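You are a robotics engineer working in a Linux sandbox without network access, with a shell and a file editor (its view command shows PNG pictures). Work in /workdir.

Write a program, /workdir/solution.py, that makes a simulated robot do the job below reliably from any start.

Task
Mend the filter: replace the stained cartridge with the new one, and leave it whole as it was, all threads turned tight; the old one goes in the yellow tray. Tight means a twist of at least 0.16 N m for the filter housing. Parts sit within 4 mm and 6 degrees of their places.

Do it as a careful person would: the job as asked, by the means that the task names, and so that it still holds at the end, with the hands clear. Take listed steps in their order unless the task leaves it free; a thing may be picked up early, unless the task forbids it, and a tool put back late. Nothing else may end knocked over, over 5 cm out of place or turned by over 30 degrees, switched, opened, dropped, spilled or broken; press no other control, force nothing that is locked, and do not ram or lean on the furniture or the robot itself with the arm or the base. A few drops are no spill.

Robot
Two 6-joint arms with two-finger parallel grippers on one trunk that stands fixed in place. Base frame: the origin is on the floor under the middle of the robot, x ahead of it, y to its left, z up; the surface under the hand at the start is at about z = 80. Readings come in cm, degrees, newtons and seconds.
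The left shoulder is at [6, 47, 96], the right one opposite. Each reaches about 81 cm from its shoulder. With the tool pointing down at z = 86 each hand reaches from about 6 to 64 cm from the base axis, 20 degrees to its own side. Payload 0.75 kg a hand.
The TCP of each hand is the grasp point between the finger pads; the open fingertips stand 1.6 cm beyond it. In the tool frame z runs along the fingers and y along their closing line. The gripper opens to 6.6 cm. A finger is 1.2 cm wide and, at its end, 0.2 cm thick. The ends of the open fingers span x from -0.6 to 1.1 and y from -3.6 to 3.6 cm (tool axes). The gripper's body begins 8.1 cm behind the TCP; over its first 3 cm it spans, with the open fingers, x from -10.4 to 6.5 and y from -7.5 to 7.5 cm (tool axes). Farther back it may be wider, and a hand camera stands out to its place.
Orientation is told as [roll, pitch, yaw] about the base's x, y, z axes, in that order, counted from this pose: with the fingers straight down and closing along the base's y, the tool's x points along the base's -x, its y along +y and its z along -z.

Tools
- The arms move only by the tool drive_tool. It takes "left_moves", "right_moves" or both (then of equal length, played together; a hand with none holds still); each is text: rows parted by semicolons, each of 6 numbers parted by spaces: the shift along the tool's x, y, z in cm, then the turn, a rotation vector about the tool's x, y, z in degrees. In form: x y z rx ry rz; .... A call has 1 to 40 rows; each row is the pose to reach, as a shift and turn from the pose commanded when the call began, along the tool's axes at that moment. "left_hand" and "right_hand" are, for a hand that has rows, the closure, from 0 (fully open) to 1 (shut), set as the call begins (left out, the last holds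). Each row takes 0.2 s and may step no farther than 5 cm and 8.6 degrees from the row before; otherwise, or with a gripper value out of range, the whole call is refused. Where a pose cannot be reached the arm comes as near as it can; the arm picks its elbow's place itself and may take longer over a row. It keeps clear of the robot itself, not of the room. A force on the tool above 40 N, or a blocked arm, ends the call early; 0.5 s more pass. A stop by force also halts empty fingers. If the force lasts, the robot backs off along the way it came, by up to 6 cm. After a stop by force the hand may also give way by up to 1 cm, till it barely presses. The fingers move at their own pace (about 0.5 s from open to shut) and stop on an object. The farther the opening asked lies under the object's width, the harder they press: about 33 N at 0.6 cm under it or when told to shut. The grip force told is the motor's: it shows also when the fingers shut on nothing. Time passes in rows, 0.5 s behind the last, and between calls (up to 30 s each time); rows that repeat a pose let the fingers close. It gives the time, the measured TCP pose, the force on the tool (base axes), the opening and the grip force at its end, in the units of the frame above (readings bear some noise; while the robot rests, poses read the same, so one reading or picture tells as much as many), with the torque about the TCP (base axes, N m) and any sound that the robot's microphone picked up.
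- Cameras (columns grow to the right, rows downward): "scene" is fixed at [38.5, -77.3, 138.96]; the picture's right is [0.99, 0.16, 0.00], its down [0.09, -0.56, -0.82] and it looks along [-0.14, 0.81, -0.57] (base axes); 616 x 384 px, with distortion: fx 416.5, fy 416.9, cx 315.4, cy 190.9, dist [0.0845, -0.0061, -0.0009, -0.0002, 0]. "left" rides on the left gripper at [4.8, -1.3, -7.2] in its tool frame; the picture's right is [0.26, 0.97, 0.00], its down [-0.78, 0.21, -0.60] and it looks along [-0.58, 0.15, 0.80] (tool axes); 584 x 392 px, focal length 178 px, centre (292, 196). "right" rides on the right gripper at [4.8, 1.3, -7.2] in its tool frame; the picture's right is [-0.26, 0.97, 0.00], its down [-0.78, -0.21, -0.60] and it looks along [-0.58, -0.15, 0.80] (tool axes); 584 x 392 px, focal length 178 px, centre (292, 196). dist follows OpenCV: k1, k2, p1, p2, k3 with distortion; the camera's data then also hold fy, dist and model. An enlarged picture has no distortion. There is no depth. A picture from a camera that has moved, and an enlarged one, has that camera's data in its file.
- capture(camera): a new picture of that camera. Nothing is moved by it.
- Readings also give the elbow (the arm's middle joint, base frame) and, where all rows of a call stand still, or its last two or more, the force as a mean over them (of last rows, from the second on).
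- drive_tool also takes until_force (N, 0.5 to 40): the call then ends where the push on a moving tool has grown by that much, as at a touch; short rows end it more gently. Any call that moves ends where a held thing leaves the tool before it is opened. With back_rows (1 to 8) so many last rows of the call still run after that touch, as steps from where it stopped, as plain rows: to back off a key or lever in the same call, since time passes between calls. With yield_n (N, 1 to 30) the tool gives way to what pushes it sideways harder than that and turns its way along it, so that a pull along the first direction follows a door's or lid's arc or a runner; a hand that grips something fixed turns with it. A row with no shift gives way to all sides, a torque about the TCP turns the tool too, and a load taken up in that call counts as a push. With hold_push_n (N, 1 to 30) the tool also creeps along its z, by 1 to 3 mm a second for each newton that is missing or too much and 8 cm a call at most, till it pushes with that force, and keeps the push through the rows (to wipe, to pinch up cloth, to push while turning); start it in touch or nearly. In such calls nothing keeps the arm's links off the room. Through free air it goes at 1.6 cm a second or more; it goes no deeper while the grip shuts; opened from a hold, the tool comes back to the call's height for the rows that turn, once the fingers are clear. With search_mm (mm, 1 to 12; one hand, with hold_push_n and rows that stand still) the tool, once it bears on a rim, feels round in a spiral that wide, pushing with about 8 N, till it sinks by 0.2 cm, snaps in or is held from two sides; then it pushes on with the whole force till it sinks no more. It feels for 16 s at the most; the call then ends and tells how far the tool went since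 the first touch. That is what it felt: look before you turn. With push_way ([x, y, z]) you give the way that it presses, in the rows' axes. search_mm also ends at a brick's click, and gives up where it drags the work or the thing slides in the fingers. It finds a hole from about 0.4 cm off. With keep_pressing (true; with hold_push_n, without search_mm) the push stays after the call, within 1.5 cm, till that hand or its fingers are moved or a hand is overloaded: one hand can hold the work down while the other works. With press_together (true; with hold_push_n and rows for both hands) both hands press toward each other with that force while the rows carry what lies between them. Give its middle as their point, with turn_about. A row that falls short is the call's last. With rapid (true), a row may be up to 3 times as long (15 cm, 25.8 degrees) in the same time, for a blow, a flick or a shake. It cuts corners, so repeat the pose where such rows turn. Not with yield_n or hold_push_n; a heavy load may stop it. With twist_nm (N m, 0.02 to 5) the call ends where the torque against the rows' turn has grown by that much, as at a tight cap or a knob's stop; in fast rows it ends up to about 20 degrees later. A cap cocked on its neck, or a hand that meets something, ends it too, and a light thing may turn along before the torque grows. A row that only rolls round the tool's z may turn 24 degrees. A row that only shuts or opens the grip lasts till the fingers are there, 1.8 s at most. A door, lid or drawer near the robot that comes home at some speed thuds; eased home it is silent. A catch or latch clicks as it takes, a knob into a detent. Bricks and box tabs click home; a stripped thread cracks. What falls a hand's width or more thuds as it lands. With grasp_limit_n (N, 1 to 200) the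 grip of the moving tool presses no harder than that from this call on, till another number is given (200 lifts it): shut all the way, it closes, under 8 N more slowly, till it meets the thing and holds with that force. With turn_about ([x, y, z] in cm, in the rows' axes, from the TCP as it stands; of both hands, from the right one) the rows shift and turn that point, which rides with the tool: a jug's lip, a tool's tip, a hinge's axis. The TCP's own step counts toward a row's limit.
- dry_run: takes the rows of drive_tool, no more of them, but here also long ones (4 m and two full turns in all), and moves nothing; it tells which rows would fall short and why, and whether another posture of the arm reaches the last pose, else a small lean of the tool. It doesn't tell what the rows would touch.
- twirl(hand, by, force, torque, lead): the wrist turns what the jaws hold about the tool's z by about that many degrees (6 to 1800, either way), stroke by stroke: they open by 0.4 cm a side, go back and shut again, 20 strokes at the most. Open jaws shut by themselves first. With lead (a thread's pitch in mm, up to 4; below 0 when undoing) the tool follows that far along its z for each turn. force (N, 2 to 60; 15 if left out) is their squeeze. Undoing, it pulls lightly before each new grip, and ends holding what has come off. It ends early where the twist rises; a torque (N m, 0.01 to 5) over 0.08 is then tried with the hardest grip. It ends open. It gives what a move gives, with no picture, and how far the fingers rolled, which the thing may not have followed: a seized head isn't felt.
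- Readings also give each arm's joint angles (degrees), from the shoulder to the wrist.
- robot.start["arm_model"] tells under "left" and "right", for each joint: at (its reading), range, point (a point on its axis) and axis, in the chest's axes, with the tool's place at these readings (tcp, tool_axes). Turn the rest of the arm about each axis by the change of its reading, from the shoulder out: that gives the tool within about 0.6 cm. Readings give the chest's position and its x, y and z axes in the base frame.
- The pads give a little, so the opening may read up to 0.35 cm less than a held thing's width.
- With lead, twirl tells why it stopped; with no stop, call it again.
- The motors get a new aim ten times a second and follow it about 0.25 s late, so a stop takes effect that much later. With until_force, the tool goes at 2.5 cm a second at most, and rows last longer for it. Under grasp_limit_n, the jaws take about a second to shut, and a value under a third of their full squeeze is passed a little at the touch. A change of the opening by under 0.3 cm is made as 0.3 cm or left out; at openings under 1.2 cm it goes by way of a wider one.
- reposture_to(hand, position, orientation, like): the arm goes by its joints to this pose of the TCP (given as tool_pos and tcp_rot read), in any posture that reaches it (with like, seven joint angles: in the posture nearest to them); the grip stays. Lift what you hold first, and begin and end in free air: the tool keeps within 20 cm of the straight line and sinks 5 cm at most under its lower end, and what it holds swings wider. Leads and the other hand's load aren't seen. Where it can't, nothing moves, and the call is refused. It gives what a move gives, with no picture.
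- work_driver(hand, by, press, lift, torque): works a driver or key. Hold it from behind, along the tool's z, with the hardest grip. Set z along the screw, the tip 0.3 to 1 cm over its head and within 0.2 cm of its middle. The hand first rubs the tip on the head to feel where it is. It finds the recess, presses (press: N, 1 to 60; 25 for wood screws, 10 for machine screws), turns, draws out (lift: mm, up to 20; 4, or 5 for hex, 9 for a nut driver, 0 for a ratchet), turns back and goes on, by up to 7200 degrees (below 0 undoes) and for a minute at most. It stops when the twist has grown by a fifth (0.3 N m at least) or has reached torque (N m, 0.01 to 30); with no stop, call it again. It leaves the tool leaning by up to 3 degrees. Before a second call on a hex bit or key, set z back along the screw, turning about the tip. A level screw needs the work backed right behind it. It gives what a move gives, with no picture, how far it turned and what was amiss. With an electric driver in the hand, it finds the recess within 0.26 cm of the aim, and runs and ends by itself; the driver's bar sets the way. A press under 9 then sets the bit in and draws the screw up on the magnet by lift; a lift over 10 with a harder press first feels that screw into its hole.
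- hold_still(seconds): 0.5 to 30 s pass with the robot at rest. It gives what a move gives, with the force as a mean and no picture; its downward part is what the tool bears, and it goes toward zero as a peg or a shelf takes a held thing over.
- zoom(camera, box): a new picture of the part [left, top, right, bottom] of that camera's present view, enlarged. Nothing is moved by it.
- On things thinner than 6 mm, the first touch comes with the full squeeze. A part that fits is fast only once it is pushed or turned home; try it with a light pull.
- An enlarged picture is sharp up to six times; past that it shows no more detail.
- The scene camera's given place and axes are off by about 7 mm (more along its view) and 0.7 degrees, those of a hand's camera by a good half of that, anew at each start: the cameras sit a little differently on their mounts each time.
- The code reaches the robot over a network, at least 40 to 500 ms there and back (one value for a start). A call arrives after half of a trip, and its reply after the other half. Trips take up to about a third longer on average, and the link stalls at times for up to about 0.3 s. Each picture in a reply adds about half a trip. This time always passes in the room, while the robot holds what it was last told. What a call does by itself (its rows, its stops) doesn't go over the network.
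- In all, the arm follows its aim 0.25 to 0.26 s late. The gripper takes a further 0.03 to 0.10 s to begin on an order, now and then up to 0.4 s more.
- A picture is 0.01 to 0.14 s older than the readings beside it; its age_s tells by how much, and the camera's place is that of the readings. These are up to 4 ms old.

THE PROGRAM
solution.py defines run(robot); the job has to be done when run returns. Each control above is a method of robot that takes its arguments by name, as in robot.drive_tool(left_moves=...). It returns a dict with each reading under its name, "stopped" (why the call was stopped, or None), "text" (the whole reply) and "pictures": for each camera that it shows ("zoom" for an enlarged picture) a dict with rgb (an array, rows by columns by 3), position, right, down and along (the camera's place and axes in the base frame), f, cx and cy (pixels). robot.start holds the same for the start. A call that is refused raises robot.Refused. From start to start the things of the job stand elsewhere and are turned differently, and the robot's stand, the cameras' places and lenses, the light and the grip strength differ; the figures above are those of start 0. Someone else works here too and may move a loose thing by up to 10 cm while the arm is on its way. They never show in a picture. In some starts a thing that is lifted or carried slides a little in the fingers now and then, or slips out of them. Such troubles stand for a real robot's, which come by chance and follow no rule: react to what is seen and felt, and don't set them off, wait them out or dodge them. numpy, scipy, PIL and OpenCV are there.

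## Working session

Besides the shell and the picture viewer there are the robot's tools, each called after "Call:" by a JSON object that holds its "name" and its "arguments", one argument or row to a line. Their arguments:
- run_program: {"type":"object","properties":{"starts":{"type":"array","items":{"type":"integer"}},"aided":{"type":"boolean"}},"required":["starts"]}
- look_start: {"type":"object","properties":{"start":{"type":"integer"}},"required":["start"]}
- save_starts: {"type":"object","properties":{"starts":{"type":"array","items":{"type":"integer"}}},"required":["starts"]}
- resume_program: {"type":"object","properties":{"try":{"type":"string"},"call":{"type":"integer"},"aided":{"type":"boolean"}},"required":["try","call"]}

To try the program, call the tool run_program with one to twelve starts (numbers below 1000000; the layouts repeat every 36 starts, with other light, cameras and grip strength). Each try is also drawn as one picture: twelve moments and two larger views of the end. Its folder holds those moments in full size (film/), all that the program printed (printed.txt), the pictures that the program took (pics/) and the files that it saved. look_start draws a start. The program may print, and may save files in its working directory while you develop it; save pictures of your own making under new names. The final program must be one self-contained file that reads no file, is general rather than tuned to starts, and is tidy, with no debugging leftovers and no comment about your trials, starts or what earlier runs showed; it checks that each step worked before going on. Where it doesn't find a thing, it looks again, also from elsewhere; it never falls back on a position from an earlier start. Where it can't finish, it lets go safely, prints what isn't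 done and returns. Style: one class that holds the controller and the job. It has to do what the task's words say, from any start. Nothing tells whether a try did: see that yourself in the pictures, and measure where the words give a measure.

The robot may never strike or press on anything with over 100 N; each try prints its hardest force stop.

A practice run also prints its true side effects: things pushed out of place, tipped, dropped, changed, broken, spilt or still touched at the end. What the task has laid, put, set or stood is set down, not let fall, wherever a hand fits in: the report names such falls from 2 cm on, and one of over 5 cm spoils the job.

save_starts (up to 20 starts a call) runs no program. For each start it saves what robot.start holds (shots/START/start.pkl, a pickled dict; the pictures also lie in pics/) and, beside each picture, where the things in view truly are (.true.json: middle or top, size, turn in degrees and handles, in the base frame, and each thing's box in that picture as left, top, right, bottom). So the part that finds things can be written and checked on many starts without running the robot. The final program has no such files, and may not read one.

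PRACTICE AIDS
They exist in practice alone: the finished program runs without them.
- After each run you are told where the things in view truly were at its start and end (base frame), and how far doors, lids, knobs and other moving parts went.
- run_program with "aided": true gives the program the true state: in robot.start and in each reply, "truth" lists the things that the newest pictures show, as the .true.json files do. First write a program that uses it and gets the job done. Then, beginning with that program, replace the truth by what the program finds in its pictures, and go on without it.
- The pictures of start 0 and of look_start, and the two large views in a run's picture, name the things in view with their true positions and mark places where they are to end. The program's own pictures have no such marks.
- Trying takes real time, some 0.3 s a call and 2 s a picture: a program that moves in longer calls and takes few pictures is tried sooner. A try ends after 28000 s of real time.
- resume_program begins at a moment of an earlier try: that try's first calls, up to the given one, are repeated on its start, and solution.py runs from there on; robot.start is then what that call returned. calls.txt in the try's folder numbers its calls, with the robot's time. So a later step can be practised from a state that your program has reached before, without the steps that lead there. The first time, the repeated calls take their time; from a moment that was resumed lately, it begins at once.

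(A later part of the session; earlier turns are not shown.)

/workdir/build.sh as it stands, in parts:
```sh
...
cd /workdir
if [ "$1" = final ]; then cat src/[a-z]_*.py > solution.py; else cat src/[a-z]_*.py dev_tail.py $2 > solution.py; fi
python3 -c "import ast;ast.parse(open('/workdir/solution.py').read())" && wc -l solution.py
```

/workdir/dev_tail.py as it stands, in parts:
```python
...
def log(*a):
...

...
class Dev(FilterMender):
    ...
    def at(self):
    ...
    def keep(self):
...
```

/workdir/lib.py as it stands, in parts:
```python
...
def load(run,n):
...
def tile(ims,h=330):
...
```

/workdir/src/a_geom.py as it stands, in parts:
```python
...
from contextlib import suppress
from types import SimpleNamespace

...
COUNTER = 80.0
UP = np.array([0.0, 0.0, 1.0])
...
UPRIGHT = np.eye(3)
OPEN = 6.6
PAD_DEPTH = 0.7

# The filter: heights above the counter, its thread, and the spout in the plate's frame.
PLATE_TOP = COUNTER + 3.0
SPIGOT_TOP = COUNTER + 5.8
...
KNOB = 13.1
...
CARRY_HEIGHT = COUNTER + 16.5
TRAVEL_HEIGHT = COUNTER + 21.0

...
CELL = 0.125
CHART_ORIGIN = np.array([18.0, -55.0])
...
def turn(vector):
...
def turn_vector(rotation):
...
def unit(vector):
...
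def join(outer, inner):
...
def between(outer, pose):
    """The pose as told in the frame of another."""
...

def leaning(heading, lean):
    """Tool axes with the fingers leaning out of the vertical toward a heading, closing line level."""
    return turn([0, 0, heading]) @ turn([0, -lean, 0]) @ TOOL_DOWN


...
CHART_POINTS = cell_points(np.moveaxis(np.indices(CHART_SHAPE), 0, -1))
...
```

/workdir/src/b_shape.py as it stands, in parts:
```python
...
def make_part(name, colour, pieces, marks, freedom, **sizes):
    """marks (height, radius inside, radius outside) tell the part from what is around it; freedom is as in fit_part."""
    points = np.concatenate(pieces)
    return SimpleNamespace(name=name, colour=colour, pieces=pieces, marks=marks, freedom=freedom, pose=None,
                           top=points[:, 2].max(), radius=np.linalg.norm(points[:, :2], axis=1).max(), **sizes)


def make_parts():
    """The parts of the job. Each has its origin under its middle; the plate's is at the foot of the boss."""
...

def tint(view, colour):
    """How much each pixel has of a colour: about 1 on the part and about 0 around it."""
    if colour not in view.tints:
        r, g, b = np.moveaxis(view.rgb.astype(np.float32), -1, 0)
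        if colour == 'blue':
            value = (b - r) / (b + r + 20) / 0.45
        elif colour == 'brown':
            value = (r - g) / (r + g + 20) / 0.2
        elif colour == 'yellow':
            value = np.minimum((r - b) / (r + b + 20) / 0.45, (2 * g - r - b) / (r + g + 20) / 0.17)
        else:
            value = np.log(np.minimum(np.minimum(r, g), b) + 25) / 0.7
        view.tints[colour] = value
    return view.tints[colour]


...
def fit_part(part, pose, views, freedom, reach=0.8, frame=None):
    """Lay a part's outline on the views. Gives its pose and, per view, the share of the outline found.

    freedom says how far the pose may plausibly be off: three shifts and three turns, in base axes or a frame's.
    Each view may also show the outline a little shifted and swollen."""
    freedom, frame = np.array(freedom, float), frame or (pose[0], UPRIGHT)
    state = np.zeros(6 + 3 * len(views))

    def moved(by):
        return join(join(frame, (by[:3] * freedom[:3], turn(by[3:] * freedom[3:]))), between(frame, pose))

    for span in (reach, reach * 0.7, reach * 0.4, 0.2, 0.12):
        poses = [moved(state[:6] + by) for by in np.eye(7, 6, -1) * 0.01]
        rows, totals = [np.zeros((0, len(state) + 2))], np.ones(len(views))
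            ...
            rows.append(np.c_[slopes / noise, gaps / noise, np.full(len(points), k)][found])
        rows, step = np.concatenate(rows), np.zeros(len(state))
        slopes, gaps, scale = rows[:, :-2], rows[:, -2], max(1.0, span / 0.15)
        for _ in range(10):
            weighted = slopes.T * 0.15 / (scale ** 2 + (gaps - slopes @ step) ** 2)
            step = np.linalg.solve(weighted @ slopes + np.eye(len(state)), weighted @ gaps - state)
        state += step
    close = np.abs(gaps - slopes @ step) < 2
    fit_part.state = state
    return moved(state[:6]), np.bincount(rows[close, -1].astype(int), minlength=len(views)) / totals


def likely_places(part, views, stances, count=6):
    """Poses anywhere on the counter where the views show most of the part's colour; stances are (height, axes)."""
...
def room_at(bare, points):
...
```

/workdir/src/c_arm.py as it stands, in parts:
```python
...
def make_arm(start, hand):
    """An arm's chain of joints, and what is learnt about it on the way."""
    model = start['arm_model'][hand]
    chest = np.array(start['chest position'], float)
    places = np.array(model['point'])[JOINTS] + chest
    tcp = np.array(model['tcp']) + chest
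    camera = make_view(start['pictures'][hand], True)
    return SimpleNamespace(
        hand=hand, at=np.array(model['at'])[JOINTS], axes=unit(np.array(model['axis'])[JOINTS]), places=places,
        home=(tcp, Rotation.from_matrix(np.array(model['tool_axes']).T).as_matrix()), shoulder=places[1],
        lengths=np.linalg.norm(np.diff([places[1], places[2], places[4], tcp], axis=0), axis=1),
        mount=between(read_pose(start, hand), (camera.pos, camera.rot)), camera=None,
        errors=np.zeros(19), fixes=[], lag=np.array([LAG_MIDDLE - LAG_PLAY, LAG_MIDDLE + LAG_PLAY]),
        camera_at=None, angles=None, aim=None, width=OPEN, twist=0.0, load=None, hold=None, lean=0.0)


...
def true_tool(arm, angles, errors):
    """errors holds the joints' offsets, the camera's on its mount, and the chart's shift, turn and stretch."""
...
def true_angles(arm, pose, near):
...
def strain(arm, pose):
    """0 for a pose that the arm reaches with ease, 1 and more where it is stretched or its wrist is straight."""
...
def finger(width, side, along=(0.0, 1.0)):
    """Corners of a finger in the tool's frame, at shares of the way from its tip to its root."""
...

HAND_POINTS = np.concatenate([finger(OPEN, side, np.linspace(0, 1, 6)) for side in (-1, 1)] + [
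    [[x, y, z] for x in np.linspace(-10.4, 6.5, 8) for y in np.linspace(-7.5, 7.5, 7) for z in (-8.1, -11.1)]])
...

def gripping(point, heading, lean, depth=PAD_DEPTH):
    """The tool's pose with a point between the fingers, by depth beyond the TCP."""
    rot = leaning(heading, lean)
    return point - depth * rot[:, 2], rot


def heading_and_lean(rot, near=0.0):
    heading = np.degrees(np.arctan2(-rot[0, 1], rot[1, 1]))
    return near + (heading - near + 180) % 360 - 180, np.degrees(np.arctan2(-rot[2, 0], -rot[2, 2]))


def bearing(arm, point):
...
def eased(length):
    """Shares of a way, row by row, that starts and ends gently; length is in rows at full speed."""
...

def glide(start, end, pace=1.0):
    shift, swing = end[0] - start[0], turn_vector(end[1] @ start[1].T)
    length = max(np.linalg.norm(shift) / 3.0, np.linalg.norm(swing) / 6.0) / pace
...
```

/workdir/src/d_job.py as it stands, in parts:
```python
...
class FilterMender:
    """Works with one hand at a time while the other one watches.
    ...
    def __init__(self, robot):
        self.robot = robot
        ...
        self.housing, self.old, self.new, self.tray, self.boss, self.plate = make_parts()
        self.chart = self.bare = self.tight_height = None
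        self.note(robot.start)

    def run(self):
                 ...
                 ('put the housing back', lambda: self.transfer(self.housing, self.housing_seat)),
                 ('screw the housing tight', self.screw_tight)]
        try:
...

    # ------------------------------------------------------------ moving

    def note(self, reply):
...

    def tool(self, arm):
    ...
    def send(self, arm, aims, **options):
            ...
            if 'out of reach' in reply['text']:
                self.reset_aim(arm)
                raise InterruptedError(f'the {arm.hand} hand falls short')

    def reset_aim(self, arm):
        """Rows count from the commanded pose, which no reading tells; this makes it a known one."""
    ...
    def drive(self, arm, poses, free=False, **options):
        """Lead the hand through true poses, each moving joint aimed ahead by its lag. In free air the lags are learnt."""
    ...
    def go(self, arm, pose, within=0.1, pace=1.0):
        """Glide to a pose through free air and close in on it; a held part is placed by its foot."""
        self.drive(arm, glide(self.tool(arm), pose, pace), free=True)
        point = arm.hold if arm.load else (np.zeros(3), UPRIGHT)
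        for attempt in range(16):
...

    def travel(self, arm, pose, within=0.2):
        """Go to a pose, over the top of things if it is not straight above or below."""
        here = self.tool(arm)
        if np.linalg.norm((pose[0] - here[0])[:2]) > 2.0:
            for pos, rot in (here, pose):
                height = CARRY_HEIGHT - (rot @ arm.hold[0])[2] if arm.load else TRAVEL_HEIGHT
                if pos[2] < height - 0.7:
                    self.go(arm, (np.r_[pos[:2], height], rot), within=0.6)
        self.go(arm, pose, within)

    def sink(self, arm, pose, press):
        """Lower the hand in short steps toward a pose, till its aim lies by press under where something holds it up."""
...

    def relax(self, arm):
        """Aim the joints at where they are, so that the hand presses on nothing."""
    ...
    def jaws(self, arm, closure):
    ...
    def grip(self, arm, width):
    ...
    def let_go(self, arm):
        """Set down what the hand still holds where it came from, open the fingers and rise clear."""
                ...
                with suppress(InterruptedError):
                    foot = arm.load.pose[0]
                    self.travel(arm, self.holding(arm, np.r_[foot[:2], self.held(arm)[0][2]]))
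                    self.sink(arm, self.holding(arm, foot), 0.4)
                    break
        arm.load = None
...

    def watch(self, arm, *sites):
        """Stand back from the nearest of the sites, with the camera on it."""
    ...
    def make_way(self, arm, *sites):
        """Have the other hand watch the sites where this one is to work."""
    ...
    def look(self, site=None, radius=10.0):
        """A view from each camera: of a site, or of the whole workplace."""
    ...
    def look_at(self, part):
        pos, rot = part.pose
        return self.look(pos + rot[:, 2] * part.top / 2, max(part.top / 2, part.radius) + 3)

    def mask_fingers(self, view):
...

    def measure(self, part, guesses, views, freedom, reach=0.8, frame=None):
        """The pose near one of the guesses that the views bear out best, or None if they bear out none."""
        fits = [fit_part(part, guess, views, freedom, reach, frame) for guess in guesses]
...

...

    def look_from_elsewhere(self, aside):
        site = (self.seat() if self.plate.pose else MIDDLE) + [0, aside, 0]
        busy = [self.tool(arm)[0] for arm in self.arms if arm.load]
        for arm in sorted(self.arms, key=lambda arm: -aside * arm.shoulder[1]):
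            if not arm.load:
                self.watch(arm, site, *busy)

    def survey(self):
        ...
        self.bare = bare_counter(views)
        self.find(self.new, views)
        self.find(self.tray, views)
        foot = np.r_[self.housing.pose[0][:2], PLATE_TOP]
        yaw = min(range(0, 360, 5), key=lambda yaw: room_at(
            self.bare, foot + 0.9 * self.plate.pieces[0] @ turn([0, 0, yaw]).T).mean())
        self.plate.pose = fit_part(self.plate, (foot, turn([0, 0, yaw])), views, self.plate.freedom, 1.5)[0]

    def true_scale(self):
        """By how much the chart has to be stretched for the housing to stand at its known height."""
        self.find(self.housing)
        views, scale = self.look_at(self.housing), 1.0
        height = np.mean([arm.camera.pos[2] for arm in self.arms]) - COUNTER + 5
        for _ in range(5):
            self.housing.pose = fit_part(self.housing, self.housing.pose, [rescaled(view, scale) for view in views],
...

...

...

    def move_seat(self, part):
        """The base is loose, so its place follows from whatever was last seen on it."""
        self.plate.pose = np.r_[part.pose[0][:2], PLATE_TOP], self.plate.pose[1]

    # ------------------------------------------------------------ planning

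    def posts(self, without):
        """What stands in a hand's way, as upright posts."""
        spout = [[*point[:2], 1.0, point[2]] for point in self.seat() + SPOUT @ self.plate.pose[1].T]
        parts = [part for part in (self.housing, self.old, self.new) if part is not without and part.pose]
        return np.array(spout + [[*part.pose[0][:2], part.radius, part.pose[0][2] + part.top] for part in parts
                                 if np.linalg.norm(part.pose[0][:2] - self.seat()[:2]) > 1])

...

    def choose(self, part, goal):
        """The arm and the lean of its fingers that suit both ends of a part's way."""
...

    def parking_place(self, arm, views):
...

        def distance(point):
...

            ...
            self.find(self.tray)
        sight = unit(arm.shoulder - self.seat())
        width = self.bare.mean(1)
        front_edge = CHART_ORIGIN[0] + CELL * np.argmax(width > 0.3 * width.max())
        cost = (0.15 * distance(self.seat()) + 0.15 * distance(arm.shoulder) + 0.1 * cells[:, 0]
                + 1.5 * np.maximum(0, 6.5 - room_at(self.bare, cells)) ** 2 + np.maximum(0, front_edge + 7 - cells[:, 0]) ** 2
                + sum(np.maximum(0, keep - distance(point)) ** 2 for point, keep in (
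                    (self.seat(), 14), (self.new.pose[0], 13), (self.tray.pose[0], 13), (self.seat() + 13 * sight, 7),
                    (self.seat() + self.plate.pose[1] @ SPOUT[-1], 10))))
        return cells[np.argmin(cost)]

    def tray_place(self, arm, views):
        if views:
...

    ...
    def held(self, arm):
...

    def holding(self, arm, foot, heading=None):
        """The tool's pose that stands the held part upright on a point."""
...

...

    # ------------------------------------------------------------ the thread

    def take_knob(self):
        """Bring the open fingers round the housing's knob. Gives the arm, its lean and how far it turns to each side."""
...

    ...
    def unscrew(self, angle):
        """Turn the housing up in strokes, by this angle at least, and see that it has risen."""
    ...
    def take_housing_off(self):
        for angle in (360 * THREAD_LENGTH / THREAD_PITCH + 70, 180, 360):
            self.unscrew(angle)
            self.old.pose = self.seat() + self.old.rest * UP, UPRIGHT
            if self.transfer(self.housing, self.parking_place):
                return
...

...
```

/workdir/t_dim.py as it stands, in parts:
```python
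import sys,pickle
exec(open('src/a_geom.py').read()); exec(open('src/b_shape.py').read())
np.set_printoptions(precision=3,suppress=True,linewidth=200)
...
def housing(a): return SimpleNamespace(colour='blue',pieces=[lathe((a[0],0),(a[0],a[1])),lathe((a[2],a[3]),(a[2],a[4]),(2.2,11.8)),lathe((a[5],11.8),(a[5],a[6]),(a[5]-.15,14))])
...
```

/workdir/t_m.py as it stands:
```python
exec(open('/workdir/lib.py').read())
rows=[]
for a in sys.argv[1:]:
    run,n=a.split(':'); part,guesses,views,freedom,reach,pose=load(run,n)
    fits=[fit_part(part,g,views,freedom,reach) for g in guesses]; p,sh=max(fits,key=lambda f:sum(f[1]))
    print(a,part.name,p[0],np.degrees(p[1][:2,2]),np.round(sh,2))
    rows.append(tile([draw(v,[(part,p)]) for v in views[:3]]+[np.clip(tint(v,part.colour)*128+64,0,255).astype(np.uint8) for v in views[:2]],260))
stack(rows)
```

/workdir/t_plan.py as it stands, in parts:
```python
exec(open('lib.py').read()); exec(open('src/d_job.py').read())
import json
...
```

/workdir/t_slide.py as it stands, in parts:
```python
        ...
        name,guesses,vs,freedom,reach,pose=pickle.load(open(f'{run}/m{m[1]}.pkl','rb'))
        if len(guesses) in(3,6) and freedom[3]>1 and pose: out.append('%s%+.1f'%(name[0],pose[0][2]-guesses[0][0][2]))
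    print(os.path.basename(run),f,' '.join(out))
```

```bash
cd /workdir && mkdir -p old && cp -r src old/src_023 && python3 - <<'EOF'
def edit(p,*pairs):
    s=open(p).read()
    for a,b in pairs:
        if isinstance(a,tuple):
            i=s.index(a[0]); j=s.index(a[1],i) if a[1] else len(s); s=s[:i]+b+s[j:]
        else:
            assert s.count(a)==1,(a,s.count(a)); s=s.replace(a,b)
    open(p,'w').write(s)
open('/workdir/ed.py','w').write('''def edit(p,*pairs):
    p='/workdir/'+p
    s=open(p).read()
    for a,b in pairs:
        if isinstance(a,tuple):
            i=s.index(a[0]); j=s.index(a[1],i) if a[1] else len(s); s=s[:i]+b+s[j:]
        else:
            assert s.count(a)==1,(a,s.count(a)); s=s.replace(a,b)
    open(p,'w').write(s)
''')
edit('src/a_geom.py',
("from types import","from itertools import product\nfrom types import"),
("# The filter: heights above the counter, its thread, and the spout in the plate's frame.","# The filter: its heights, its thread, and its base as upright posts (x, y, radius, top) in the plate's frame."),
(("SPOUT = ","TRAVEL_HEIGHT"),"""BASE_POSTS = np.array([[0.0, 0.0, 2.6, SPIGOT_TOP], [0.0, 0.0, 6.0, PLATE_TOP], [0.0, -4.3, 6.0, PLATE_TOP],
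                       *[[x, y, 1.0, COUNTER + 14.1] for x, y in ((3.0, -7.5), (3.5, -10.0), (4.0, -12.5))]])

# Moving about: the room kept round a carried part, and the heights that clear the things on the counter.
ROOM = 2.5
CLUTTER_TOP = COUNTER + 10.0
CARRY_HEIGHT = COUNTER + 16.5
"""),
('''def leaning(heading, lean):''','''def raised(pose, by):
    return pose[0] + by * UP, pose[1]


def upright(pose):
    return pose[1][2, 2] > 0.8


def straightened(pose):
    return pose[0], turn(np.degrees(np.cross(pose[1][:, 2], UP))) @ pose[1]


def leaning(heading, lean):'''))

edit('src/b_shape.py',
("""    return SimpleNamespace(name=name, colour=colour, pieces=pieces, marks=marks, freedom=freedom, pose=None,
                           top""","""    return SimpleNamespace(name=name, colour=colour, pieces=pieces, marks=marks, freedom=freedom, pose=None,
                           points=points[::6], top"""),
('''def tint(view, colour):''','''def along(part, share):
    """The point on a part's axis at a share of its height."""
    return part.pose[0] + share * part.top * part.pose[1][:, 2]


def summit(part):
    return (part.pose[0] + part.points @ part.pose[1].T)[:, 2].max()


def lying(azimuth):
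    return turn([0, 0, azimuth]) @ turn([0, 90, 0])


def reversed_ends(part):
    return along(part, 1.0), part.pose[1] @ turn([0, 180, 0])


def tint(view, colour):'''),
("freedom, frame = np.array(freedom, float), frame or (pose[0], UPRIGHT)","freedom, frame = np.array(freedom, float), frame or (pose[0] + part.top / 2 * pose[1][:, 2], UPRIGHT)"),
("    fit_part.state = state\n",""))

edit('src/c_arm.py',
(("HAND_POINTS = ","def gripping"),'''FINGERS = np.concatenate([finger(OPEN, side, np.linspace(0, 1, 6)) for side in (-1, 1)])
PALM = np.array(list(product(np.linspace(-10.4, 6.5, 7), np.linspace(-7.5, 7.5, 6), (-8.1, -11.1))))


def distances(points, posts):
    """How far each point is, seen from above, from each upright post (x, y, radius and top)."""
    return np.linalg.norm(points[:, None, :2] - posts[:, :2], axis=-1) - posts[:, 2]


def clearance(points, posts):
    return np.maximum(distances(points, posts), points[:, 2:] - posts[:, 3]).min(initial=10.0)


def effort(arm, pose, posts, rise):
    """How unwelcome a pose is, with the one by rise above it: by strain, by the hand's turn and by lack of room."""
    stretch = max(strain(arm, pose), strain(arm, raised(pose, rise)))
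    ahead = bearing(arm, pose[0])
    aside = abs(heading_and_lean(pose[1], ahead)[0] - ahead)
    posts = posts[distances(pose[0][None], posts)[0] < 19]
    fingers, palm = (pose[0] + points @ pose[1].T for points in (FINGERS, PALM))
    rooms = clearance(fingers, posts), min(clearance(palm, posts), palm[:, 2].min() - COUNTER)
    return (15 * stretch ** 2 + 1000 * max(0, stretch - 1) + aside / 10 + 30 * max(0, aside - 135)
            + 10 * sum(max(0, 3 - room) ** 2 for room in rooms))


'''),
('''def heading_and_lean(''','''def side_grip(part, side, lean):
    """The tool's pose across a lying part, heading toward its top (side 1) or its foot (side -1)."""
    axis = side * part.pose[1][:, 2]
    return gripping(along(part, SIDE_GRIP), np.degrees(np.arctan2(axis[1], axis[0])), lean)


def heading_and_lean('''),
(("def glide(",None),'''def glide(arm, start, end, pace=1.0):
    """Poses from one to another; the hand's heading never passes behind it."""
    first, last = (heading_and_lean(rot, bearing(arm, pos))[0] for pos, rot in (start, end))
    shift, yaw = end[0] - start[0], (last - first) * UP
    tip = turn_vector(turn(-yaw) @ end[1] @ start[1].T)
    length = max(np.linalg.norm(shift) / 3.0, np.linalg.norm(yaw + tip) / 6.0) / pace
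    return [(start[0] + share * shift, turn(share * yaw) @ turn(share * tip) @ start[1]) for share in eased(length)]
'''),
("load=None, hold=None, lean=0.0)","load=None, hold=None, origin=None)"))
edit('src/a_geom.py',("PAD_DEPTH = 0.7\n","PAD_DEPTH = 0.7\nSIDE_GRIP = 0.55\n"))

edit('src/d_job.py',
("self.chart = self.bare = self.tight_height = None","self.chart = self.bare = self.clutter = self.front_edge = self.tight_height = None"),
("""                self.reset_aim(arm)
                raise InterruptedError(f'the {arm.hand} hand falls short')""","""                with suppress(self.robot.Refused):
                    self.reset_aim(arm)
                raise InterruptedError(f'the {arm.hand} hand falls short')"""),
("self.drive(arm, glide(self.tool(arm), pose, pace), free=True)\n        point","self.drive(arm, glide(arm, self.tool(arm), pose, pace), free=True)\n        point"),
(("    def travel(","    def sink("),'''    def travel(self, arm, pose, within=0.2):
        """Go to a pose, over the top of things if it is not straight above or below."""
        here = self.tool(arm)
        if np.linalg.norm((pose[0] - here[0])[:2]) > 2 or np.linalg.norm(turn_vector(pose[1] @ here[1].T)) > 15:
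            height = self.safe_height(arm, glide(arm, here, pose)) if arm.load else TRAVEL_HEIGHT
            for pos, rot in (here, pose):
                if pos[2] < height - 0.5:
                    self.go(arm, (np.r_[pos[:2], height], rot), within=0.6)
        self.go(arm, pose, within)

'''),
("""                    foot = arm.load.pose[0]
                    self.travel(arm, self.holding(arm, np.r_[foot[:2], self.held(arm)[0][2]]))
                    self.sink(arm, self.holding(arm, foot), 0.4)
""","""                    self.travel(arm, raised(arm.origin, self.tool(arm)[0][2] - arm.origin[0][2]))
                    self.sink(arm, arm.origin, 0.4)
"""),
("""        pos, rot = part.pose
        return self.look(pos + rot[:, 2] * part.top / 2, max(part.top / 2, part.radius) + 3)
""","""        return self.look(along(part, 0.5), max(part.top / 2, part.radius) + 3)
"""),
(("    def measure(","    def look_from_elsewhere"),'''    def measure(self, part, guesses, views, anywhere=False, freedom=None, frame=None):
        """The pose near one of the guesses that the views bear out best, or None if they bear out none.

        A part that may be anywhere has to show well in two views."""
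        fits = []
        for guess in guesses:
            slack = freedom or (part.freedom if upright(guess) else [1.5, 1.5, 0.7, 6, 6, 15])
            pose, shares = fit_part(part, guess, views, slack, 1.5 if anywhere else 0.8, frame)
            second, best = np.sort(np.r_[0, shares])[-2:]
            if best + second > 1.05 and second > 0.4 if anywhere else best + second > 0.75:
                fits.append((sum(shares), pose))
        return max(fits, key=lambda fit: fit[0])[1] if fits else None

    def search(self, part, views):
        """A part's pose anywhere in the views, or None. Once the work has begun it may also have fallen over."""
        levels = [COUNTER] if part is self.tray else [PLATE_TOP] if part is self.boss else [COUNTER, PLATE_TOP + part.rest]
        guesses = likely_places(part, views, [(level, UPRIGHT) for level in levels])
        if part is self.tray:
            guesses = [(pos, turn([0, 0, yaw])) for pos, _ in guesses[:3] for yaw in (0, 45, 90, 135)]
        elif part is not self.boss and self.tight_height:
            guesses += likely_places(part, views, [(level + part.radius, lying(azimuth)) for level in (COUNTER, PLATE_TOP)
                                                   for azimuth in range(0, 360, 15)], 12)
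        return self.measure(part, guesses, views, anywhere=True)

    def find(self, part, views=None):
        """Bring a part's pose up to date: look where it was, then everywhere, then from elsewhere.

        Tells whether it was about where it had been, with the hands left as they were."""
        before, pose = part.pose, None
        if before is not None:
            guesses = [straightened(before)] if upright(before) else [before, reversed_ends(part)]
            pose = self.measure(part, guesses, views or self.look_at(part))
        elif views:
            pose = self.search(part, views)
        pose = pose or self.search(part, self.look())
        undisturbed = pose is not None and before is not None and np.linalg.norm(pose[0] - before[0]) < 1.0
        for aside in (0, 18, -18):
            if pose is None:
                self.look_from_elsewhere(aside)
                pose = self.search(part, self.look())
        if pose is None:
            raise RuntimeError(f'the {part.name} is nowhere to be seen')
        part.pose = pose
        return undisturbed

'''),
("""        busy = [self.tool(arm)[0] for arm in self.arms if arm.load]
        for arm in sorted(self.arms, key=lambda arm: -aside * arm.shoulder[1]):
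            if not arm.load:
                self.watch(arm, site, *busy)
""","""        busy = [self.tool(arm)[0] for arm in self.arms if arm.load]
        for arm in sorted(self.arms, key=lambda arm: self.seat()[1] * 0 - aside * arm.shoulder[1]):
            if not arm.load:
                self.watch(arm, site, *busy)
"""),
(("        self.plate.pose = fit_part(self.plate, (foot","    def true_scale"),'''        self.plate.pose = fit_part(self.plate, (foot, turn([0, 0, yaw])), views, self.plate.freedom, 1.5)[0]
        width = self.bare.mean(1)
        self.front_edge = CHART_ORIGIN[0] + CELL * np.argmax(width > 0.3 * width.max())
        cells = CHART_POINTS[::16, ::16][self.bare[::16, ::16] == 0]
        cells = cells[(cells[:, 0] > self.front_edge + 3) & (distances(cells, self.posts()).min(1) > 3.5)]
        self.clutter = np.c_[cells[:, :2], np.tile([1.0, CLUTTER_TOP], (len(cells), 1))]

'''),
("self.chart = self.bare = self.clutter = self.front_edge = self.tight_height = None","self.chart = self.bare = self.front_edge = self.tight_height = None\n        self.clutter = np.zeros((0, 4))"),
(("    def posts(","    def choose("),'''    def posts(self, without=None):
        """What is in the way, as upright posts."""
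        seat, axes = self.plate.pose
        posts = [[*along(part, share)[:2], part.radius, summit(part)] for share in (0.2, 0.5, 0.8)
                 for part in (self.housing, self.old, self.new) if part is not without and part.pose]
        posts.append([*self.tray.pose[0][:2], 7.0, summit(self.tray)])
        return np.r_[posts, np.c_[seat[:2] + BASE_POSTS[:, :2] @ axes[:2, :2].T, BASE_POSTS[:, 2:]], self.clutter]

    def safe_height(self, arm, poses):
        """The least height of the TCP at which, in all these poses, the hand and its load pass over everything."""
        posts, heights = self.posts(arm.load), []
        shape = np.r_[FINGERS, PALM, arm.hold[0] + arm.load.points @ arm.hold[1].T]
        for pos, rot in poses:
            points = np.r_[pos[:2], 0] + shape @ rot.T
            ground = np.where(distances(points, posts) < ROOM, posts[:, 3], COUNTER + 1).max(1)
            heights.append((ground + ROOM - points[:, 2]).max())
        return max(heights)

    def approach(self, arm, part, foot, lean):
        """The cost and the heading of the best way to hold a part at a place and at carrying height above it."""
        posts = self.posts(part)
        posts = posts[np.linalg.norm(posts[:, :2] - foot[:2], axis=1) > 1]
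        headings = bearing(arm, foot) + np.array([0, 15, -15, 30, -30, 50, -50, 70, -70])
        return min((effort(arm, gripping(foot + part.grip * UP, heading, lean, part.depth), posts, CARRY_HEIGHT - foot[2]), heading)
                   for heading in headings)

'''),
(("        sight = unit(arm.shoulder","    def tray_place"),'''        sight = unit(arm.shoulder - self.seat())
        spout = self.seat()[:2] + self.plate.pose[1][:2, :2] @ BASE_POSTS[-1, :2]
        keep_off = ((self.seat(), 14), (self.new.pose[0], 13), (self.tray.pose[0], 13), (spout, 10),
                    (self.seat() + 13 * sight, 7), ((self.seat() + self.new.pose[0]) / 2, 9))
        cost = (0.15 * distance(self.seat()) + 0.15 * distance(arm.shoulder) + 0.1 * cells[:, 0]
                + 1.5 * np.maximum(0, 6.5 - room_at(self.bare, cells)) ** 2
                + np.maximum(0, self.front_edge + 7 - cells[:, 0]) ** 2
                + sum(np.maximum(0, keep - distance(point)) ** 2 for point, keep in keep_off))
        return cells[np.argmin(cost)]

'''),
("""            self.find(self.new, views)
            self.move_seat(self.new)
""","""            self.find(self.new, views)
            self.move_seat(self.new)
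"""),
(("    def move_seat(","    # ------------------------------------------------------------ planning"),'''    def move_seat(self, part):
        """The base is loose, so its place follows from whatever was last seen on it."""
        if not upright(part.pose) or part.pose[0][2] < PLATE_TOP - 1:
            raise RuntimeError(f'the {part.name} is no longer on the base')
        foot, axes = np.r_[part.pose[0][:2], PLATE_TOP], self.plate.pose[1]
        if np.linalg.norm(foot - self.seat()) > 2:
            guesses = [(foot, turn([0, 0, yaw]) @ axes) for yaw in range(-60, 61, 20)]
            axes = (self.measure(self.plate, guesses, self.look(foot, 14.0), anywhere=True) or self.plate.pose)[1]
        self.plate.pose = foot, axes

'''),
(("    def holding(","    # ------------------------------------------------------------ the thread"),'''    def holding(self, arm, foot, heading, lean):
        """The tool's pose that stands the held part upright on a point."""
        rot = leaning(heading, lean)
        rot = turn(np.degrees(np.cross(rot @ arm.hold[1][:, 2], UP))) @ rot
        return foot - rot @ arm.hold[0], rot

    def check_hold(self, arm, views=None):
        """See how the part sits in the fingers; it may have slid."""
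        part = arm.load
        views = views or self.look(self.held(arm)[0] + (part.top / 2 - 1) * UP, part.top / 2 + 4)
        pos, rot = self.held(arm)
        guesses = [(pos - slide * rot[:, 2], rot) for slide in np.arange(0, 4.1, 0.8)]
        frame = pos + part.grip * rot[:, 2], turn([0, 0, heading_and_lean(self.tool(arm)[1])[0]])
        pose = self.measure(part, guesses, views, freedom=[0.4, 0.2, 0.6, 1.5, 3, 0.01], frame=frame)
        if pose is None:
            raise InterruptedError(f'the {part.name} is not seen in the fingers')
        arm.hold = between(self.tool(arm), pose)

    def hover(self, arm, part, heading, lean):
        """Stand above a part and look at it again. Tells whether it is still about where it was."""
        self.travel(arm, gripping(np.r_[along(part, SIDE_GRIP)[:2], summit(part) + 3.2], heading, lean))
        return self.find(part)

    def take(self, arm, part, pose):
        self.go(arm, pose, within=0.15, pace=0.3)
        self.grip(arm, part.width)
        self.relax(arm)
        arm.load, arm.origin, arm.hold = part, self.tool(arm), between(self.tool(arm), part.pose)

    def release(self, arm):
        """Open the fingers, draw them off the part that has been set down and see how it stands."""
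        part, arm.load = arm.load, None
        part.pose = self.held(arm)
        self.jaws(arm, 0.0)
        pose = self.tool(arm)
        self.go(arm, raised(pose, summit(part) + 3.2 - (pose[0] + PAD_DEPTH * pose[1][:, 2])[2]), within=0.5, pace=0.3)
        self.find(part)

    def pick(self, arm, part, heading, lean):
        """From above a part, grip it and lift it clear. Tells whether it came away."""
        foot = part.pose[0]
        pose = gripping(foot + part.grip * UP, heading, lean, part.depth)
        tips = (pose[0] + 1.6 * pose[1][:, 2])[2] - foot[2]
        self.go(arm, raised(pose, part.shoulder + 1 - tips), pace=0.6)
        self.take(arm, part, pose)
        self.drive(arm, glide(arm, arm.origin, raised(arm.origin, 1), 0.4))
        seated = foot[2] > PLATE_TOP - 1
        if part is self.housing and seated and self.tool(arm)[0][2] < arm.origin[0][2] + 0.3:
            self.let_go(arm)
            return False
        top = self.safe_height(arm, [arm.origin]) - arm.origin[0][2]
        for rise in np.r_[np.arange(3.0, top - 1 if seated else 0, 2.0), top]:
            self.drive(arm, glide(arm, self.tool(arm), raised(arm.origin, rise), 0.4), free=True)
        self.check_hold(arm)
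        return True

    def put(self, arm, part, goal, lean):
        """Carry the held part to its goal, look at both again above it and set it down. Tells whether it stands there."""
        for _ in range(4):
            foot = goal(arm, None)
            heading = self.approach(arm, part, foot, lean)[1]
            pose = self.holding(arm, foot, heading, lean)
            rise = self.safe_height(arm, [pose]) - pose[0][2]
            self.travel(arm, raised(pose, rise))
            views = self.look(foot + (rise + part.top) / 2 * UP, (rise + part.top) / 2 + 4)
            self.check_hold(arm, views)
            if np.linalg.norm(goal(arm, views) - foot) < 1.5:
                break
        foot = goal(arm, None)
        seated = foot[2] > PLATE_TOP
        gap = SPIGOT_TOP + 0.6 - foot[2] if part is self.new else 1.2
        for height in np.linspace(gap, rise - 0.7, 5 if seated and part is self.housing else 1)[::-1]:
            self.go(arm, self.holding(arm, foot + height * UP, heading, lean), within=0.15, pace=0.6)
        self.check_hold(arm)
        self.go(arm, self.holding(arm, foot + gap * UP, heading, lean), within=0.08 if seated else 0.3)
        self.sink(arm, self.holding(arm, foot, heading, lean), 0.8 if part is self.new else 0.4)
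        self.release(arm)
        off = part.pose[0] - foot
        return upright(part.pose) and np.linalg.norm(off[:2]) < 2.0 and abs(off[2]) < (0.35 if seated else 1.0)

    def transfer(self, part, goal):
        """Take a part to its goal; goal(arm, views) gives the place of its foot, anew if it is given views.

        Tells whether it got there; it does not if it is the housing and hangs on its thread."""
        for _ in range(12):
            try:
                if not upright(part.pose):
                    if part is self.old and self.lies_in_tray(part):
                        return True
                    self.rescue(part)
                    continue
                arm, lean = self.choose(part, goal)
                heading = self.approach(arm, part, part.pose[0], lean)[1]
                self.make_way(arm, part.pose[0], goal(arm, None))
                if not self.hover(arm, part, heading, lean):
                    continue
                if not self.pick(arm, part, heading, lean):
                    return False
                if self.put(arm, part, goal, lean):
                    return True
            except InterruptedError:
                for arm in self.arms:
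                    self.let_go(arm)
                self.find(part)
        raise RuntimeError(f'the {part.name} does not get to its place')

    # ------------------------------------------------------------ parts that have fallen over

    def lies_in_tray(self, part):
        ends = (np.array([along(part, 0), along(part, 1)]) - self.tray.pose[0]) @ self.tray.pose[1]
        return (np.abs(ends) < [6.5, 5.3, 3.8]).all()

    def free_spots(self, posts):
        cells = CHART_POINTS[::32, ::32].reshape(-1, 3)
        cells = cells[(cells[:, 0] > self.front_edge + 6) & (np.linalg.norm(cells - self.seat(), axis=1) < 35)]
        return cells[np.argsort(-distances(cells, posts).min(1))[:16]]

    def rescue_ends(self, arm, part, side, lean, posts):
        """Where a hand could put a part that it has taken lying with a side grip: costs and poses of the tool."""
        standing_lean = lean + side * np.degrees(np.arccos(part.pose[1][2, 2]))
        if part is self.old:
            for yaw in (-25, 0, 25, 155, 180, 205):
                heading = turn_vector(self.tray.pose[1])[2] + yaw
                pose = gripping(self.tray_place(arm, None) + part.radius * UP, heading, standing_lean - side * 90)
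                yield effort(arm, pose, posts, 10), pose
            return
        for spot, aside in product(self.free_spots(posts), range(-120, 121, 20)):
            heading = bearing(arm, spot) + aside
            if abs(standing_lean) < 68:
                pose = gripping(spot + SIDE_GRIP * part.top * UP, heading, standing_lean)
                yield effort(arm, pose, posts, 10) + 10 * max(0, 7 - clearance(spot[None], posts)), pose
            else:
                point, azimuth = spot + part.radius * UP, heading + 90 * (1 - side)
                pose = gripping(point, heading, standing_lean - side * 90)
                ends = spot + np.outer([-SIDE_GRIP, 1 - SIDE_GRIP], part.top * lying(azimuth)[:, 2])
                again = min(effort(arm, gripping(point, azimuth + more, next_lean), posts, 10)
                            for more, next_lean in ((0, -35), (180, 45)))
                yield 60 + again + effort(arm, pose, posts, 10) + 40 * max(0, part.radius + 1 - clearance(ends, posts)), pose

    def plan_rescue(self, part):
        """The arm, its grip and its last pose that best stand a lying part up, or else lay it down to suit that."""
        posts, ways = self.posts(part), []
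        for arm, side, lean in product(self.arms, (1, -1), (-35, -25, 0, 15, 30, 45)):
            start = side_grip(part, side, lean)
            cost = effort(arm, start, posts, 10)
            if cost < 400:
                for more, end in sorted(self.rescue_ends(arm, part, side, lean, posts), key=lambda way: way[0])[:3]:
                    stretch = max(strain(arm, raised(pose, 10)) for pose in glide(arm, start, end))
                    ways.append((cost + more + 1000 * max(0, stretch - 1) + abs(lean) / 5, (arm, side, lean, end)))
        cost, way = min(ways, key=lambda way: way[0], default=(np.inf, None))
        if cost > 600:
            raise RuntimeError(f'the {part.name} has fallen out of reach')
        return way

    def rescue(self, part):
        """Lay the stained cartridge in the tray, or bring another part a step nearer to standing on the counter."""
        arm, side, lean, end = self.plan_rescue(part)
        self.make_way(arm, part.pose[0], end[0])
        if self.hover(arm, part, heading_and_lean(side_grip(part, side, lean)[1])[0], lean):
            self.take(arm, part, side_grip(part, side, lean))
            self.travel(arm, raised(end, 3))
            self.sink(arm, end, 0.4)
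            self.release(arm)

'''),
("""        self.find(self.housing)
        self.move_seat(self.housing)
        self.go(arm, gripping(self.housing.pose[0] + KNOB""","""        if not self.find(self.housing):
            raise InterruptedError('the housing is not where it was')
        self.move_seat(self.housing)
        self.go(arm, gripping(self.housing.pose[0] + KNOB"""),
("self.seat()[1] * 0 - aside * arm.shoulder[1]","-aside * arm.shoulder[1]"),
)
EOF
grep -n "find(\|\.lean\|glide(" src/d_job.py | cut -c1-150
```

```text
99:        self.drive(arm, glide(arm, self.tool(arm), pose, pace), free=True)
113:            height = self.safe_height(arm, glide(arm, here, pose)) if arm.load else TRAVEL_HEIGHT
259:    def find(self, part, views=None):
311:        self.find(self.housing, views)
321:        self.find(self.new, views)
322:        self.find(self.tray, views)
335:        self.find(self.housing)
412:            self.find(self.new)
413:            self.find(self.tray)
426:            self.find(self.tray, views)
432:            self.find(self.boss, views)
438:            self.find(self.new, views)
468:        return self.find(part)
483:        self.find(part)
492:        self.drive(arm, glide(arm, arm.origin, raised(arm.origin, 1), 0.4))
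499:            self.drive(arm, glide(arm, self.tool(arm), raised(arm.origin, rise), 0.4), free=True)
550:                self.find(part)
594:                    stretch = max(strain(arm, raised(pose, 10)) for pose in glide(arm, start, end))
644:        if not self.find(self.housing):
660:                self.find(self.housing)
687:                self.find(self.housing)
```

```bash
cd /workdir && python3 - <<'EOF'
from ed import edit
edit('src/d_job.py',
("""        if views:
            self.find(self.new)
            self.find(self.tray)
        sight""","""        sight"""),
("""            self.unscrew(angle)
            self.old.pose = self.seat() + self.old.rest * UP, UPRIGHT
""","""            self.persist(self.unscrew, angle)
            self.old.pose = self.seat() + self.old.rest * UP, UPRIGHT
            self.find(self.new)
            self.find(self.tray)
"""),
("('screw the housing tight', self.screw_tight)]","('screw the housing tight', lambda: self.persist(self.screw_tight))]"),
("""    # ------------------------------------------------------------ moving
""",'''    def persist(self, action, *arguments):
        """Do something; if it is interrupted, let go and begin again."""
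        for _ in range(3):
            try:
                return action(*arguments)
            except InterruptedError:
                for arm in self.arms:
                    self.let_go(arm)
        return action(*arguments)

    # ------------------------------------------------------------ moving
'''))
edit('dev_tail.py',
("""    def measure(self, part, guesses, views, freedom, reach=0.8, frame=None):
        pose = super().measure(part, guesses, views, freedom, reach, frame)""","""    def measure(self, part, guesses, views, anywhere=False, freedom=None, frame=None):
        pose = super().measure(part, guesses, views, anywhere, freedom, frame); reach = 1.5 if anywhere else 0.8"""),
("""    def take_knob(self):""","""    def plan_rescue(self, part):
        self.keep()
        way = super().plan_rescue(part)
        log(self.at(), '== rescue', part.name, way[0].hand, way[1:3], way[3][0], np.round(heading_and_lean(way[3][1])))
        return way

    def take_knob(self):"""))
edit('t_slide.py',("len(guesses) in(3,6) and freedom[3]>1","len(guesses) in(3,6) and freedom and freedom[3]>1"))
edit('t_m.py',("fits=[fit_part(part,g,views,freedom,reach)","fits=[fit_part(part,g,views,freedom or (part.freedom if upright(g) else [1.5,1.5,.7,6,6,15]),reach)"))
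EOF
cat > t_resc.py <<'EOF'
exec(open('/workdir/lib.py').read()); exec(open('/workdir/src/d_job.py').read())
import re,os
def job(run,k):
    fs=sorted(glob.glob(f'{run}/state*.pkl'),key=lambda f:int(re.search(r'state(\d+)',f)[1]))
    J=FilterMender.__new__(FilterMender); J.__dict__.update(pickle.load(open(fs[1],'rb')))
    for name,p in zip(('housing','old','new','tray','boss','plate'),make_parts()):
        p.pose=getattr(J,name).pose; setattr(J,name,p)
    self=J; J.clutter=np.zeros((0,4))
    width = self.bare.mean(1)
    self.front_edge = CHART_ORIGIN[0] + CELL * np.argmax(width > 0.3 * width.max())
    cells = CHART_POINTS[::16, ::16][self.bare[::16, ::16] == 0]
    cells = cells[(cells[:, 0] > self.front_edge + 3) & (distances(cells, self.posts()).min(1) > 3.5)]
    self.clutter = np.c_[cells[:, :2], np.tile([1.0, CLUTTER_TOP], (len(cells), 1))]
    return J
def follow(arm,poses,stat):
    for a,b in zip(poses,poses[1:]):
        for p in glide(arm,a,b,0.5):
            arm.angles=true_angles(arm,p,arm.angles); t=true_tool(arm,arm.angles,arm.errors)
            stat.append(np.r_[arm.angles,np.linalg.norm(t[0]-p[0])])
if __name__=='__main__':
  rng=np.random.default_rng(int(sys.argv[2]) if len(sys.argv)>2 else 0)
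  for run in sorted(glob.glob('runs/'+sys.argv[1])):
    J=job(run,0); out=[]; print(os.path.basename(run),J.seat(),'edge',J.front_edge-J.seat()[0],len(J.clutter))
    for part,goal in ((J.housing,J.parking_place),(J.old,J.tray_place),(J.new,J.cartridge_seat),(J.housing,J.housing_seat)):
        arm,lean=J.choose(part,goal); g=goal(arm,None); a=[J.approach(arm,part,f,lean) for f in (part.pose[0],g)]
        s=gripping(part.pose[0]+part.grip*UP,a[0][1],lean,part.depth); arm.load,arm.hold=part,between(s,part.pose); e=J.holding(arm,g,a[1][1],lean)
        hs=[J.safe_height(arm,ps)-(s[0]-part.pose[0])[2]-80 for ps in ([s],glide(arm,s,e),[e])]; arm.load=None
        line='  %s %s%d(%+d,%+d|%d) %s h%s'%(part.name[:3],arm.hand[0],lean,a[0][1]-bearing(arm,part.pose[0]),a[1][1]-bearing(arm,g),a[0][0]+a[1][0],(g-J.seat())[:2].round(),np.round(hs,1))
        start=part.pose
        for trial in range(2):
            while True:
                m=start[0]+rng.random()*(g-start[0])+rng.normal(0,5,3); m[2]=80+part.radius; R=lying(rng.random()*360)
                part.pose=m-R[:,2]*part.top/2,R
                ends=np.array([along(part,k) for k in (0.1,.5,.9)])
                if distances(ends,J.posts(part)).min()>part.radius-1 and m[0]>J.front_edge+2: break
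            line+=' | %s'%(m-J.seat())[:2].round()
            for stage in range(4):
                try: arm,side,lean,end=J.plan_rescue(part)
                except RuntimeError: line+=' FAIL'; break
                s=side_grip(part,side,lean); hold=between(s,part.pose); P=J.posts(part)
                site=part.pose[0]; w=gripping(np.r_[site[:2]-20*unit(site[:2]-arm.shoulder[:2]),TRAVEL_HEIGHT],bearing(arm,site),35)
                arm.angles=true_angles(arm,w,np.array([-45*np.sign(arm.shoulder[1])*0+arm.at[0],*arm.at[1:]])); st=[]
                up=lambda p:(np.r_[p[0][:2],TRAVEL_HEIGHT],p[1])
                follow(arm,[w,up(s),s,raised(s,8),raised(end,8),end,up(end),w],st); st=np.array(st)
                part.pose=join(end,hold)
                line+=' %s%+d/%d c%d,%d p%d r%d,%d e%.1f'%(arm.hand[0],side,lean,effort(arm,s,P,10),effort(arm,end,P,10),st[:,4].min(),np.abs(st[:,3]).max(),np.abs(st[:,5]).max(),st[:,6].max())
                if upright(part.pose) or part is J.old: break
        print(line); part.pose=g,UPRIGHT
EOF
time python3 t_resc.py '023_start*'
```

```text
023_start1 [36.16 -5.09 83.  ] edge -12.287818489378296 626
  hou r5(+15,-30|12) [ 11. -19.] h[15.9 16.6  3.5] | [ 17. -13.] r+1/0 c75,56 p42 r18,116 e1.2 r-1/45 c42,112 p39 r56,111 e0.0 | [  9. -27.] r-1/0 c129,41 p48 r13,63 e0.0 r-1/45 c42,112 p39 r56,111 e0.0
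  sta r10(+30,+0|9) [ -1. -22.] h[ 7.1 15.4  3.4] | [ -7. -13.] r-1/0 c117,172 p49 r21,125 e0.0 | [-8. -8.] r+1/0 c184,172 p49 r21,125 e0.0
  new l20(+0,+0|1) [0. 0.] h[3.5 8.3 8.3] | [ 4. 15.] l-1/30 c6,64 p34 r41,81 e0.0 | [-3.  9.] l+1/-25 c154,8 p27 r61,152 e0.0
  hou r5(-30,+15|11) [0. 0.] h[ 3.5 16.6 15.9] | [ 13. -14.] r-1/30 c166,19 p40 r67,90 e0.0 | [ 17. -14.] r+1/-25 c156,16 p37 r70,102 e0.0
023_start12 [41.63 10.23 83.  ] edge -13.251952477857998 506
  hou l5(+0,+0|1) [-5. 28.] h[15.9 15.9  3.5] | [-0. 33.] l-1/30 c79,27 p62 r70,142 e0.0 | [-4. 14.] l+1/15 c56,24 p46 r26,135 e0.0 l-1/45 c32,15 p38 r65,137 e0.0
  sta l45(-70,+15|18) [ -1. -23.] h[ 7.1 15.4  3.4] | [  6. -16.] r-1/30 c254,177 p29 r38,85 e0.0 | [ -7. -17.] r+1/15 c186,152 p37 r13,35 e0.0
  new l5(+50,+0|10) [0. 0.] h[3.5 8.3 8.3] | [5. 9.] l+1/0 c90,18 p49 r19,119 e0.0 l+1/-35 c19,26 p36 r55,137 e0.0 | [14. 10.] l+1/15 c168,27 p41 r25,133 e0.0 l+1/-35 c19,26 p36 r55,137 e0.0
  hou l5(+0,+0|1) [0. 0.] h[ 3.5 15.9 15.9] | [-3. 21.] l-1/45 c64,6 p65 r41,141 e0.0 | [-6. 22.] l-1/0 c0,8 p48 r16,80 e0.0 l-1/30 c8,7 p55 r46,122 e0.0
023_start16 [46.23 -4.9  83.  ] edge -12.606607064814021 332
  hou r30(+29,+14|25) [ 12. -19.] h[15.9 16.6  4.6] | [13. -7.] FAIL | [13. -7.] FAIL
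  sta r30(-50,-50|12) [ -1. -23.] h[ 7.1 15.4  3.4] | [ -9. -12.] r+1/0 c28,143 p57 r23,114 e0.0 | [ -5. -14.] r-1/15 c230,184 p37 r13,82 e0.0
  new l35(-50,+0|6) [0. 0.] h[3.5 8.3 8.3] | [-9. 12.] l-1/0 c2,6 p39 r19,59 e0.4 l-1/45 c7,1 p37 r53,105 e0.0 | [-9.  3.] l+1/15 c148,0 p33 r16,70 e1.2 l+1/-35 c0,8 p45 r55,112 e0.0
  hou r30(+14,+30|24) [0. 0.] h[ 4.6 16.6 15.9] | [ 10. -16.] FAIL | [9. 4.] FAIL
023_start23 [41.45  4.79 83.  ] edge -12.446716467354669 463
  hou l15(+0,+0|1) [-5. 36.] h[15.9 15.9  3.5] | [-3. 23.] l+1/-25 c212,11 p47 r64,173 e0.0 | [-4. 34.] l-1/15 c3,6 p25 r23,80 e0.0 l-1/30 c6,12 p44 r61,105 e0.0
  sta r45(-50,-70|12) [ -1. -23.] h[ 7.1 15.4  3.4] | [-8. -6.] r-1/0 c230,144 p39 r16,129 e0.0 | [  5. -17.] r-1/30 c241,170 p41 r46,107 e1.7
  new l10(+50,+0|10) [0. 0.] h[3.5 8.3 8.3] | [-3. 11.] l+1/0 c3,3 p52 r11,40 e0.0 l+1/-25 c3,9 p56 r63,146 e0.0 | [ 3. 27.] l-1/45 c111,3 p53 r45,138 e0.0
  hou l15(+0,+0|1) [0. 0.] h[ 3.5 15.9 15.9] | [ 1. 31.] l-1/0 c66,8 p50 r19,80 e0.0 l-1/30 c8,3 p49 r39,117 e0.0 | [-4. 25.] l-1/15 c1,8 p27 r25,100 e0.0 l-1/30 c8,3 p53 r39,119 e0.0
023_start24 [41.67 10.16 83.  ] edge -12.17206094907921 427
  hou l5(+0,+0|3) [ 6. 13.] h[15.9 15.9  3.5] | [ 7. 12.] l+1/15 c4,33 p48 r22,116 e0.0 l+1/-25 c39,10 p36 r65,123 e0.0 | [ 6. 20.] l-1/30 c19,14 p49 r56,123 e0.0
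  sta l45(+50,+15|20) [ -2. -22.] h[ 7.1 15.4  3.5] | [ -7. -13.] r+1/15 c114,152 p40 r15,52 e0.0 | [ -9. -15.] r+1/15 c129,152 p40 r7,29 e0.0
  new l0(+70,+0|8) [0. 0.] h[3.5 9.4 8.3] | [ 0. 17.] l-1/-35 c216,11 p43 r51,94 e0.0 l-1/45 c17,9 p65 r51,146 e0.0 | [-8.  7.] l+1/-25 c103,8 p36 r63,145 e0.0
  hou l5(+0,+0|3) [0. 0.] h[ 3.5 15.9 15.9] | [-3. 11.] l-1/30 c45,0 p61 r31,146 e0.0 | [ 4. 16.] l+1/15 c5,1 p30 r20,67 e0.0 l+1/-25 c0,8 p53 r61,167 e0.0
023_start3 [36.47 10.06 83.  ] edge -11.974591086656737 590
  hou l0(+0,+30|3) [10. 10.] h[15.9 15.9  3.5] | [ 7. 17.] l-1/45 c175,41 p58 r41,147 e0.0 | [13.  9.] l+1/0 c153,57 p46 r6,37 e0.0 l+1/-35 c104,62 p47 r67,139 e0.0
  sta l40(+50,+15|19) [ -1. -23.] h[ 7.1 15.4  3.4] | [14. -4.] l-1/30 c274,211 p40 r29,69 e0.1 | [-6. -9.] r+1/-25 c237,197 p43 r24,70 e1.6
  new l15(+0,+0|1) [0. 0.] h[ 3.5 10.5  8.3] | [-2. 14.] l+1/-25 c37,8 p28 r64,150 e0.0 | [ 3. 23.] l+1/15 c15,8 p32 r23,99 e0.0 l-1/45 c10,7 p63 r41,148 e0.0
  hou l0(+30,+0|2) [0. 0.] h[ 3.5 15.9 15.9] | [ 2. 11.] l-1/0 c81,8 p44 r15,84 e0.0 l-1/30 c8,1 p56 r36,124 e0.0 | [5. 7.] l-1/15 c268,8 p38 r21,95 e0.0 l-1/30 c8,1 p53 r37,114 e0.0
023_start30 [45.93 10.45 83.  ] edge -12.558279420478598 362
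  hou l15(+0,+0|0) [-6. 28.] h[15.9 15.9  3.5] | [-2. 21.] l-1/30 c61,12 p60 r39,139 e0.0 | [-10.  28.] l+1/0 c5,7 p47 r31,369 e0.0 l+1/-25 c16,10 p57 r55,144 e0.0
  sta l50(+50,+15|29) [ -1. -23.] h[ 7.1 15.4  3.5] | [ -7. -11.] r-1/-25 c107,200 p38 r35,102 e1.2 | [ -8. -15.] r+1/30 c144,177 p19 r33,85 e0.0
  new l10(+50,+0|11) [0. 0.] h[5.1 8.3 8.3] | [ 1. 16.] l-1/30 c11,72 p46 r53,125 e0.0 | [ 1. 11.] l+1/15 c22,4 p40 r24,114 e0.0 l+1/-35 c4,8 p45 r55,121 e0.0
  hou l15(+0,+0|0) [0. 0.] h[ 3.5 15.9 15.9] | [-7. 11.] l-1/15 c4,6 p34 r19,74 e0.0 l-1/30 c6,0 p41 r37,94 e0.0 | [-6. 10.] l+1/-25 c95,9 p44 r60,135 e0.0
023_start33 [36.24  4.74 83.  ] edge -12.118383321561112 560
  hou l5(+0,+0|0) [-5. 24.] h[15.9 15.9  3.5] | [-4. 25.] l+1/0 c8,3 p79 r194,125 e0.0 l+1/-25 c7,8 p123 r541,242 e0.0 | [-4. 15.] l-1/30 c83,2 p55 r35,126 e0.0
  sta r35(-50,-70|21) [ -1. -23.] h[ 9.1 15.4  3.5] | [ -6. -11.] r-1/0 c249,144 p47 r22,134 e0.0 | [  9. -14.] r+1/0 c208,144 p42 r63,133 e1.0
  new l0(+0,+0|0) [0. 0.] h[3.5 8.3 8.3] | [ 7. 15.] l-1/30 c116,76 p33 r46,90 e0.0 | [ 5. 20.] l+1/-35 c96,25 p51 r51,137 e0.0
  hou l5(+0,+0|1) [0. 0.] h[ 3.5 15.9 15.9] | [ 7. 19.] l-1/15 c1,8 p32 r22,100 e0.0 l-1/30 c8,0 p49 r38,119 e0.0 | [-4. 19.] l-1/30 c12,0 p34 r50,108 e0.0
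real	2m24.447s
user	2m18.423s
sys	0m0.485s
```

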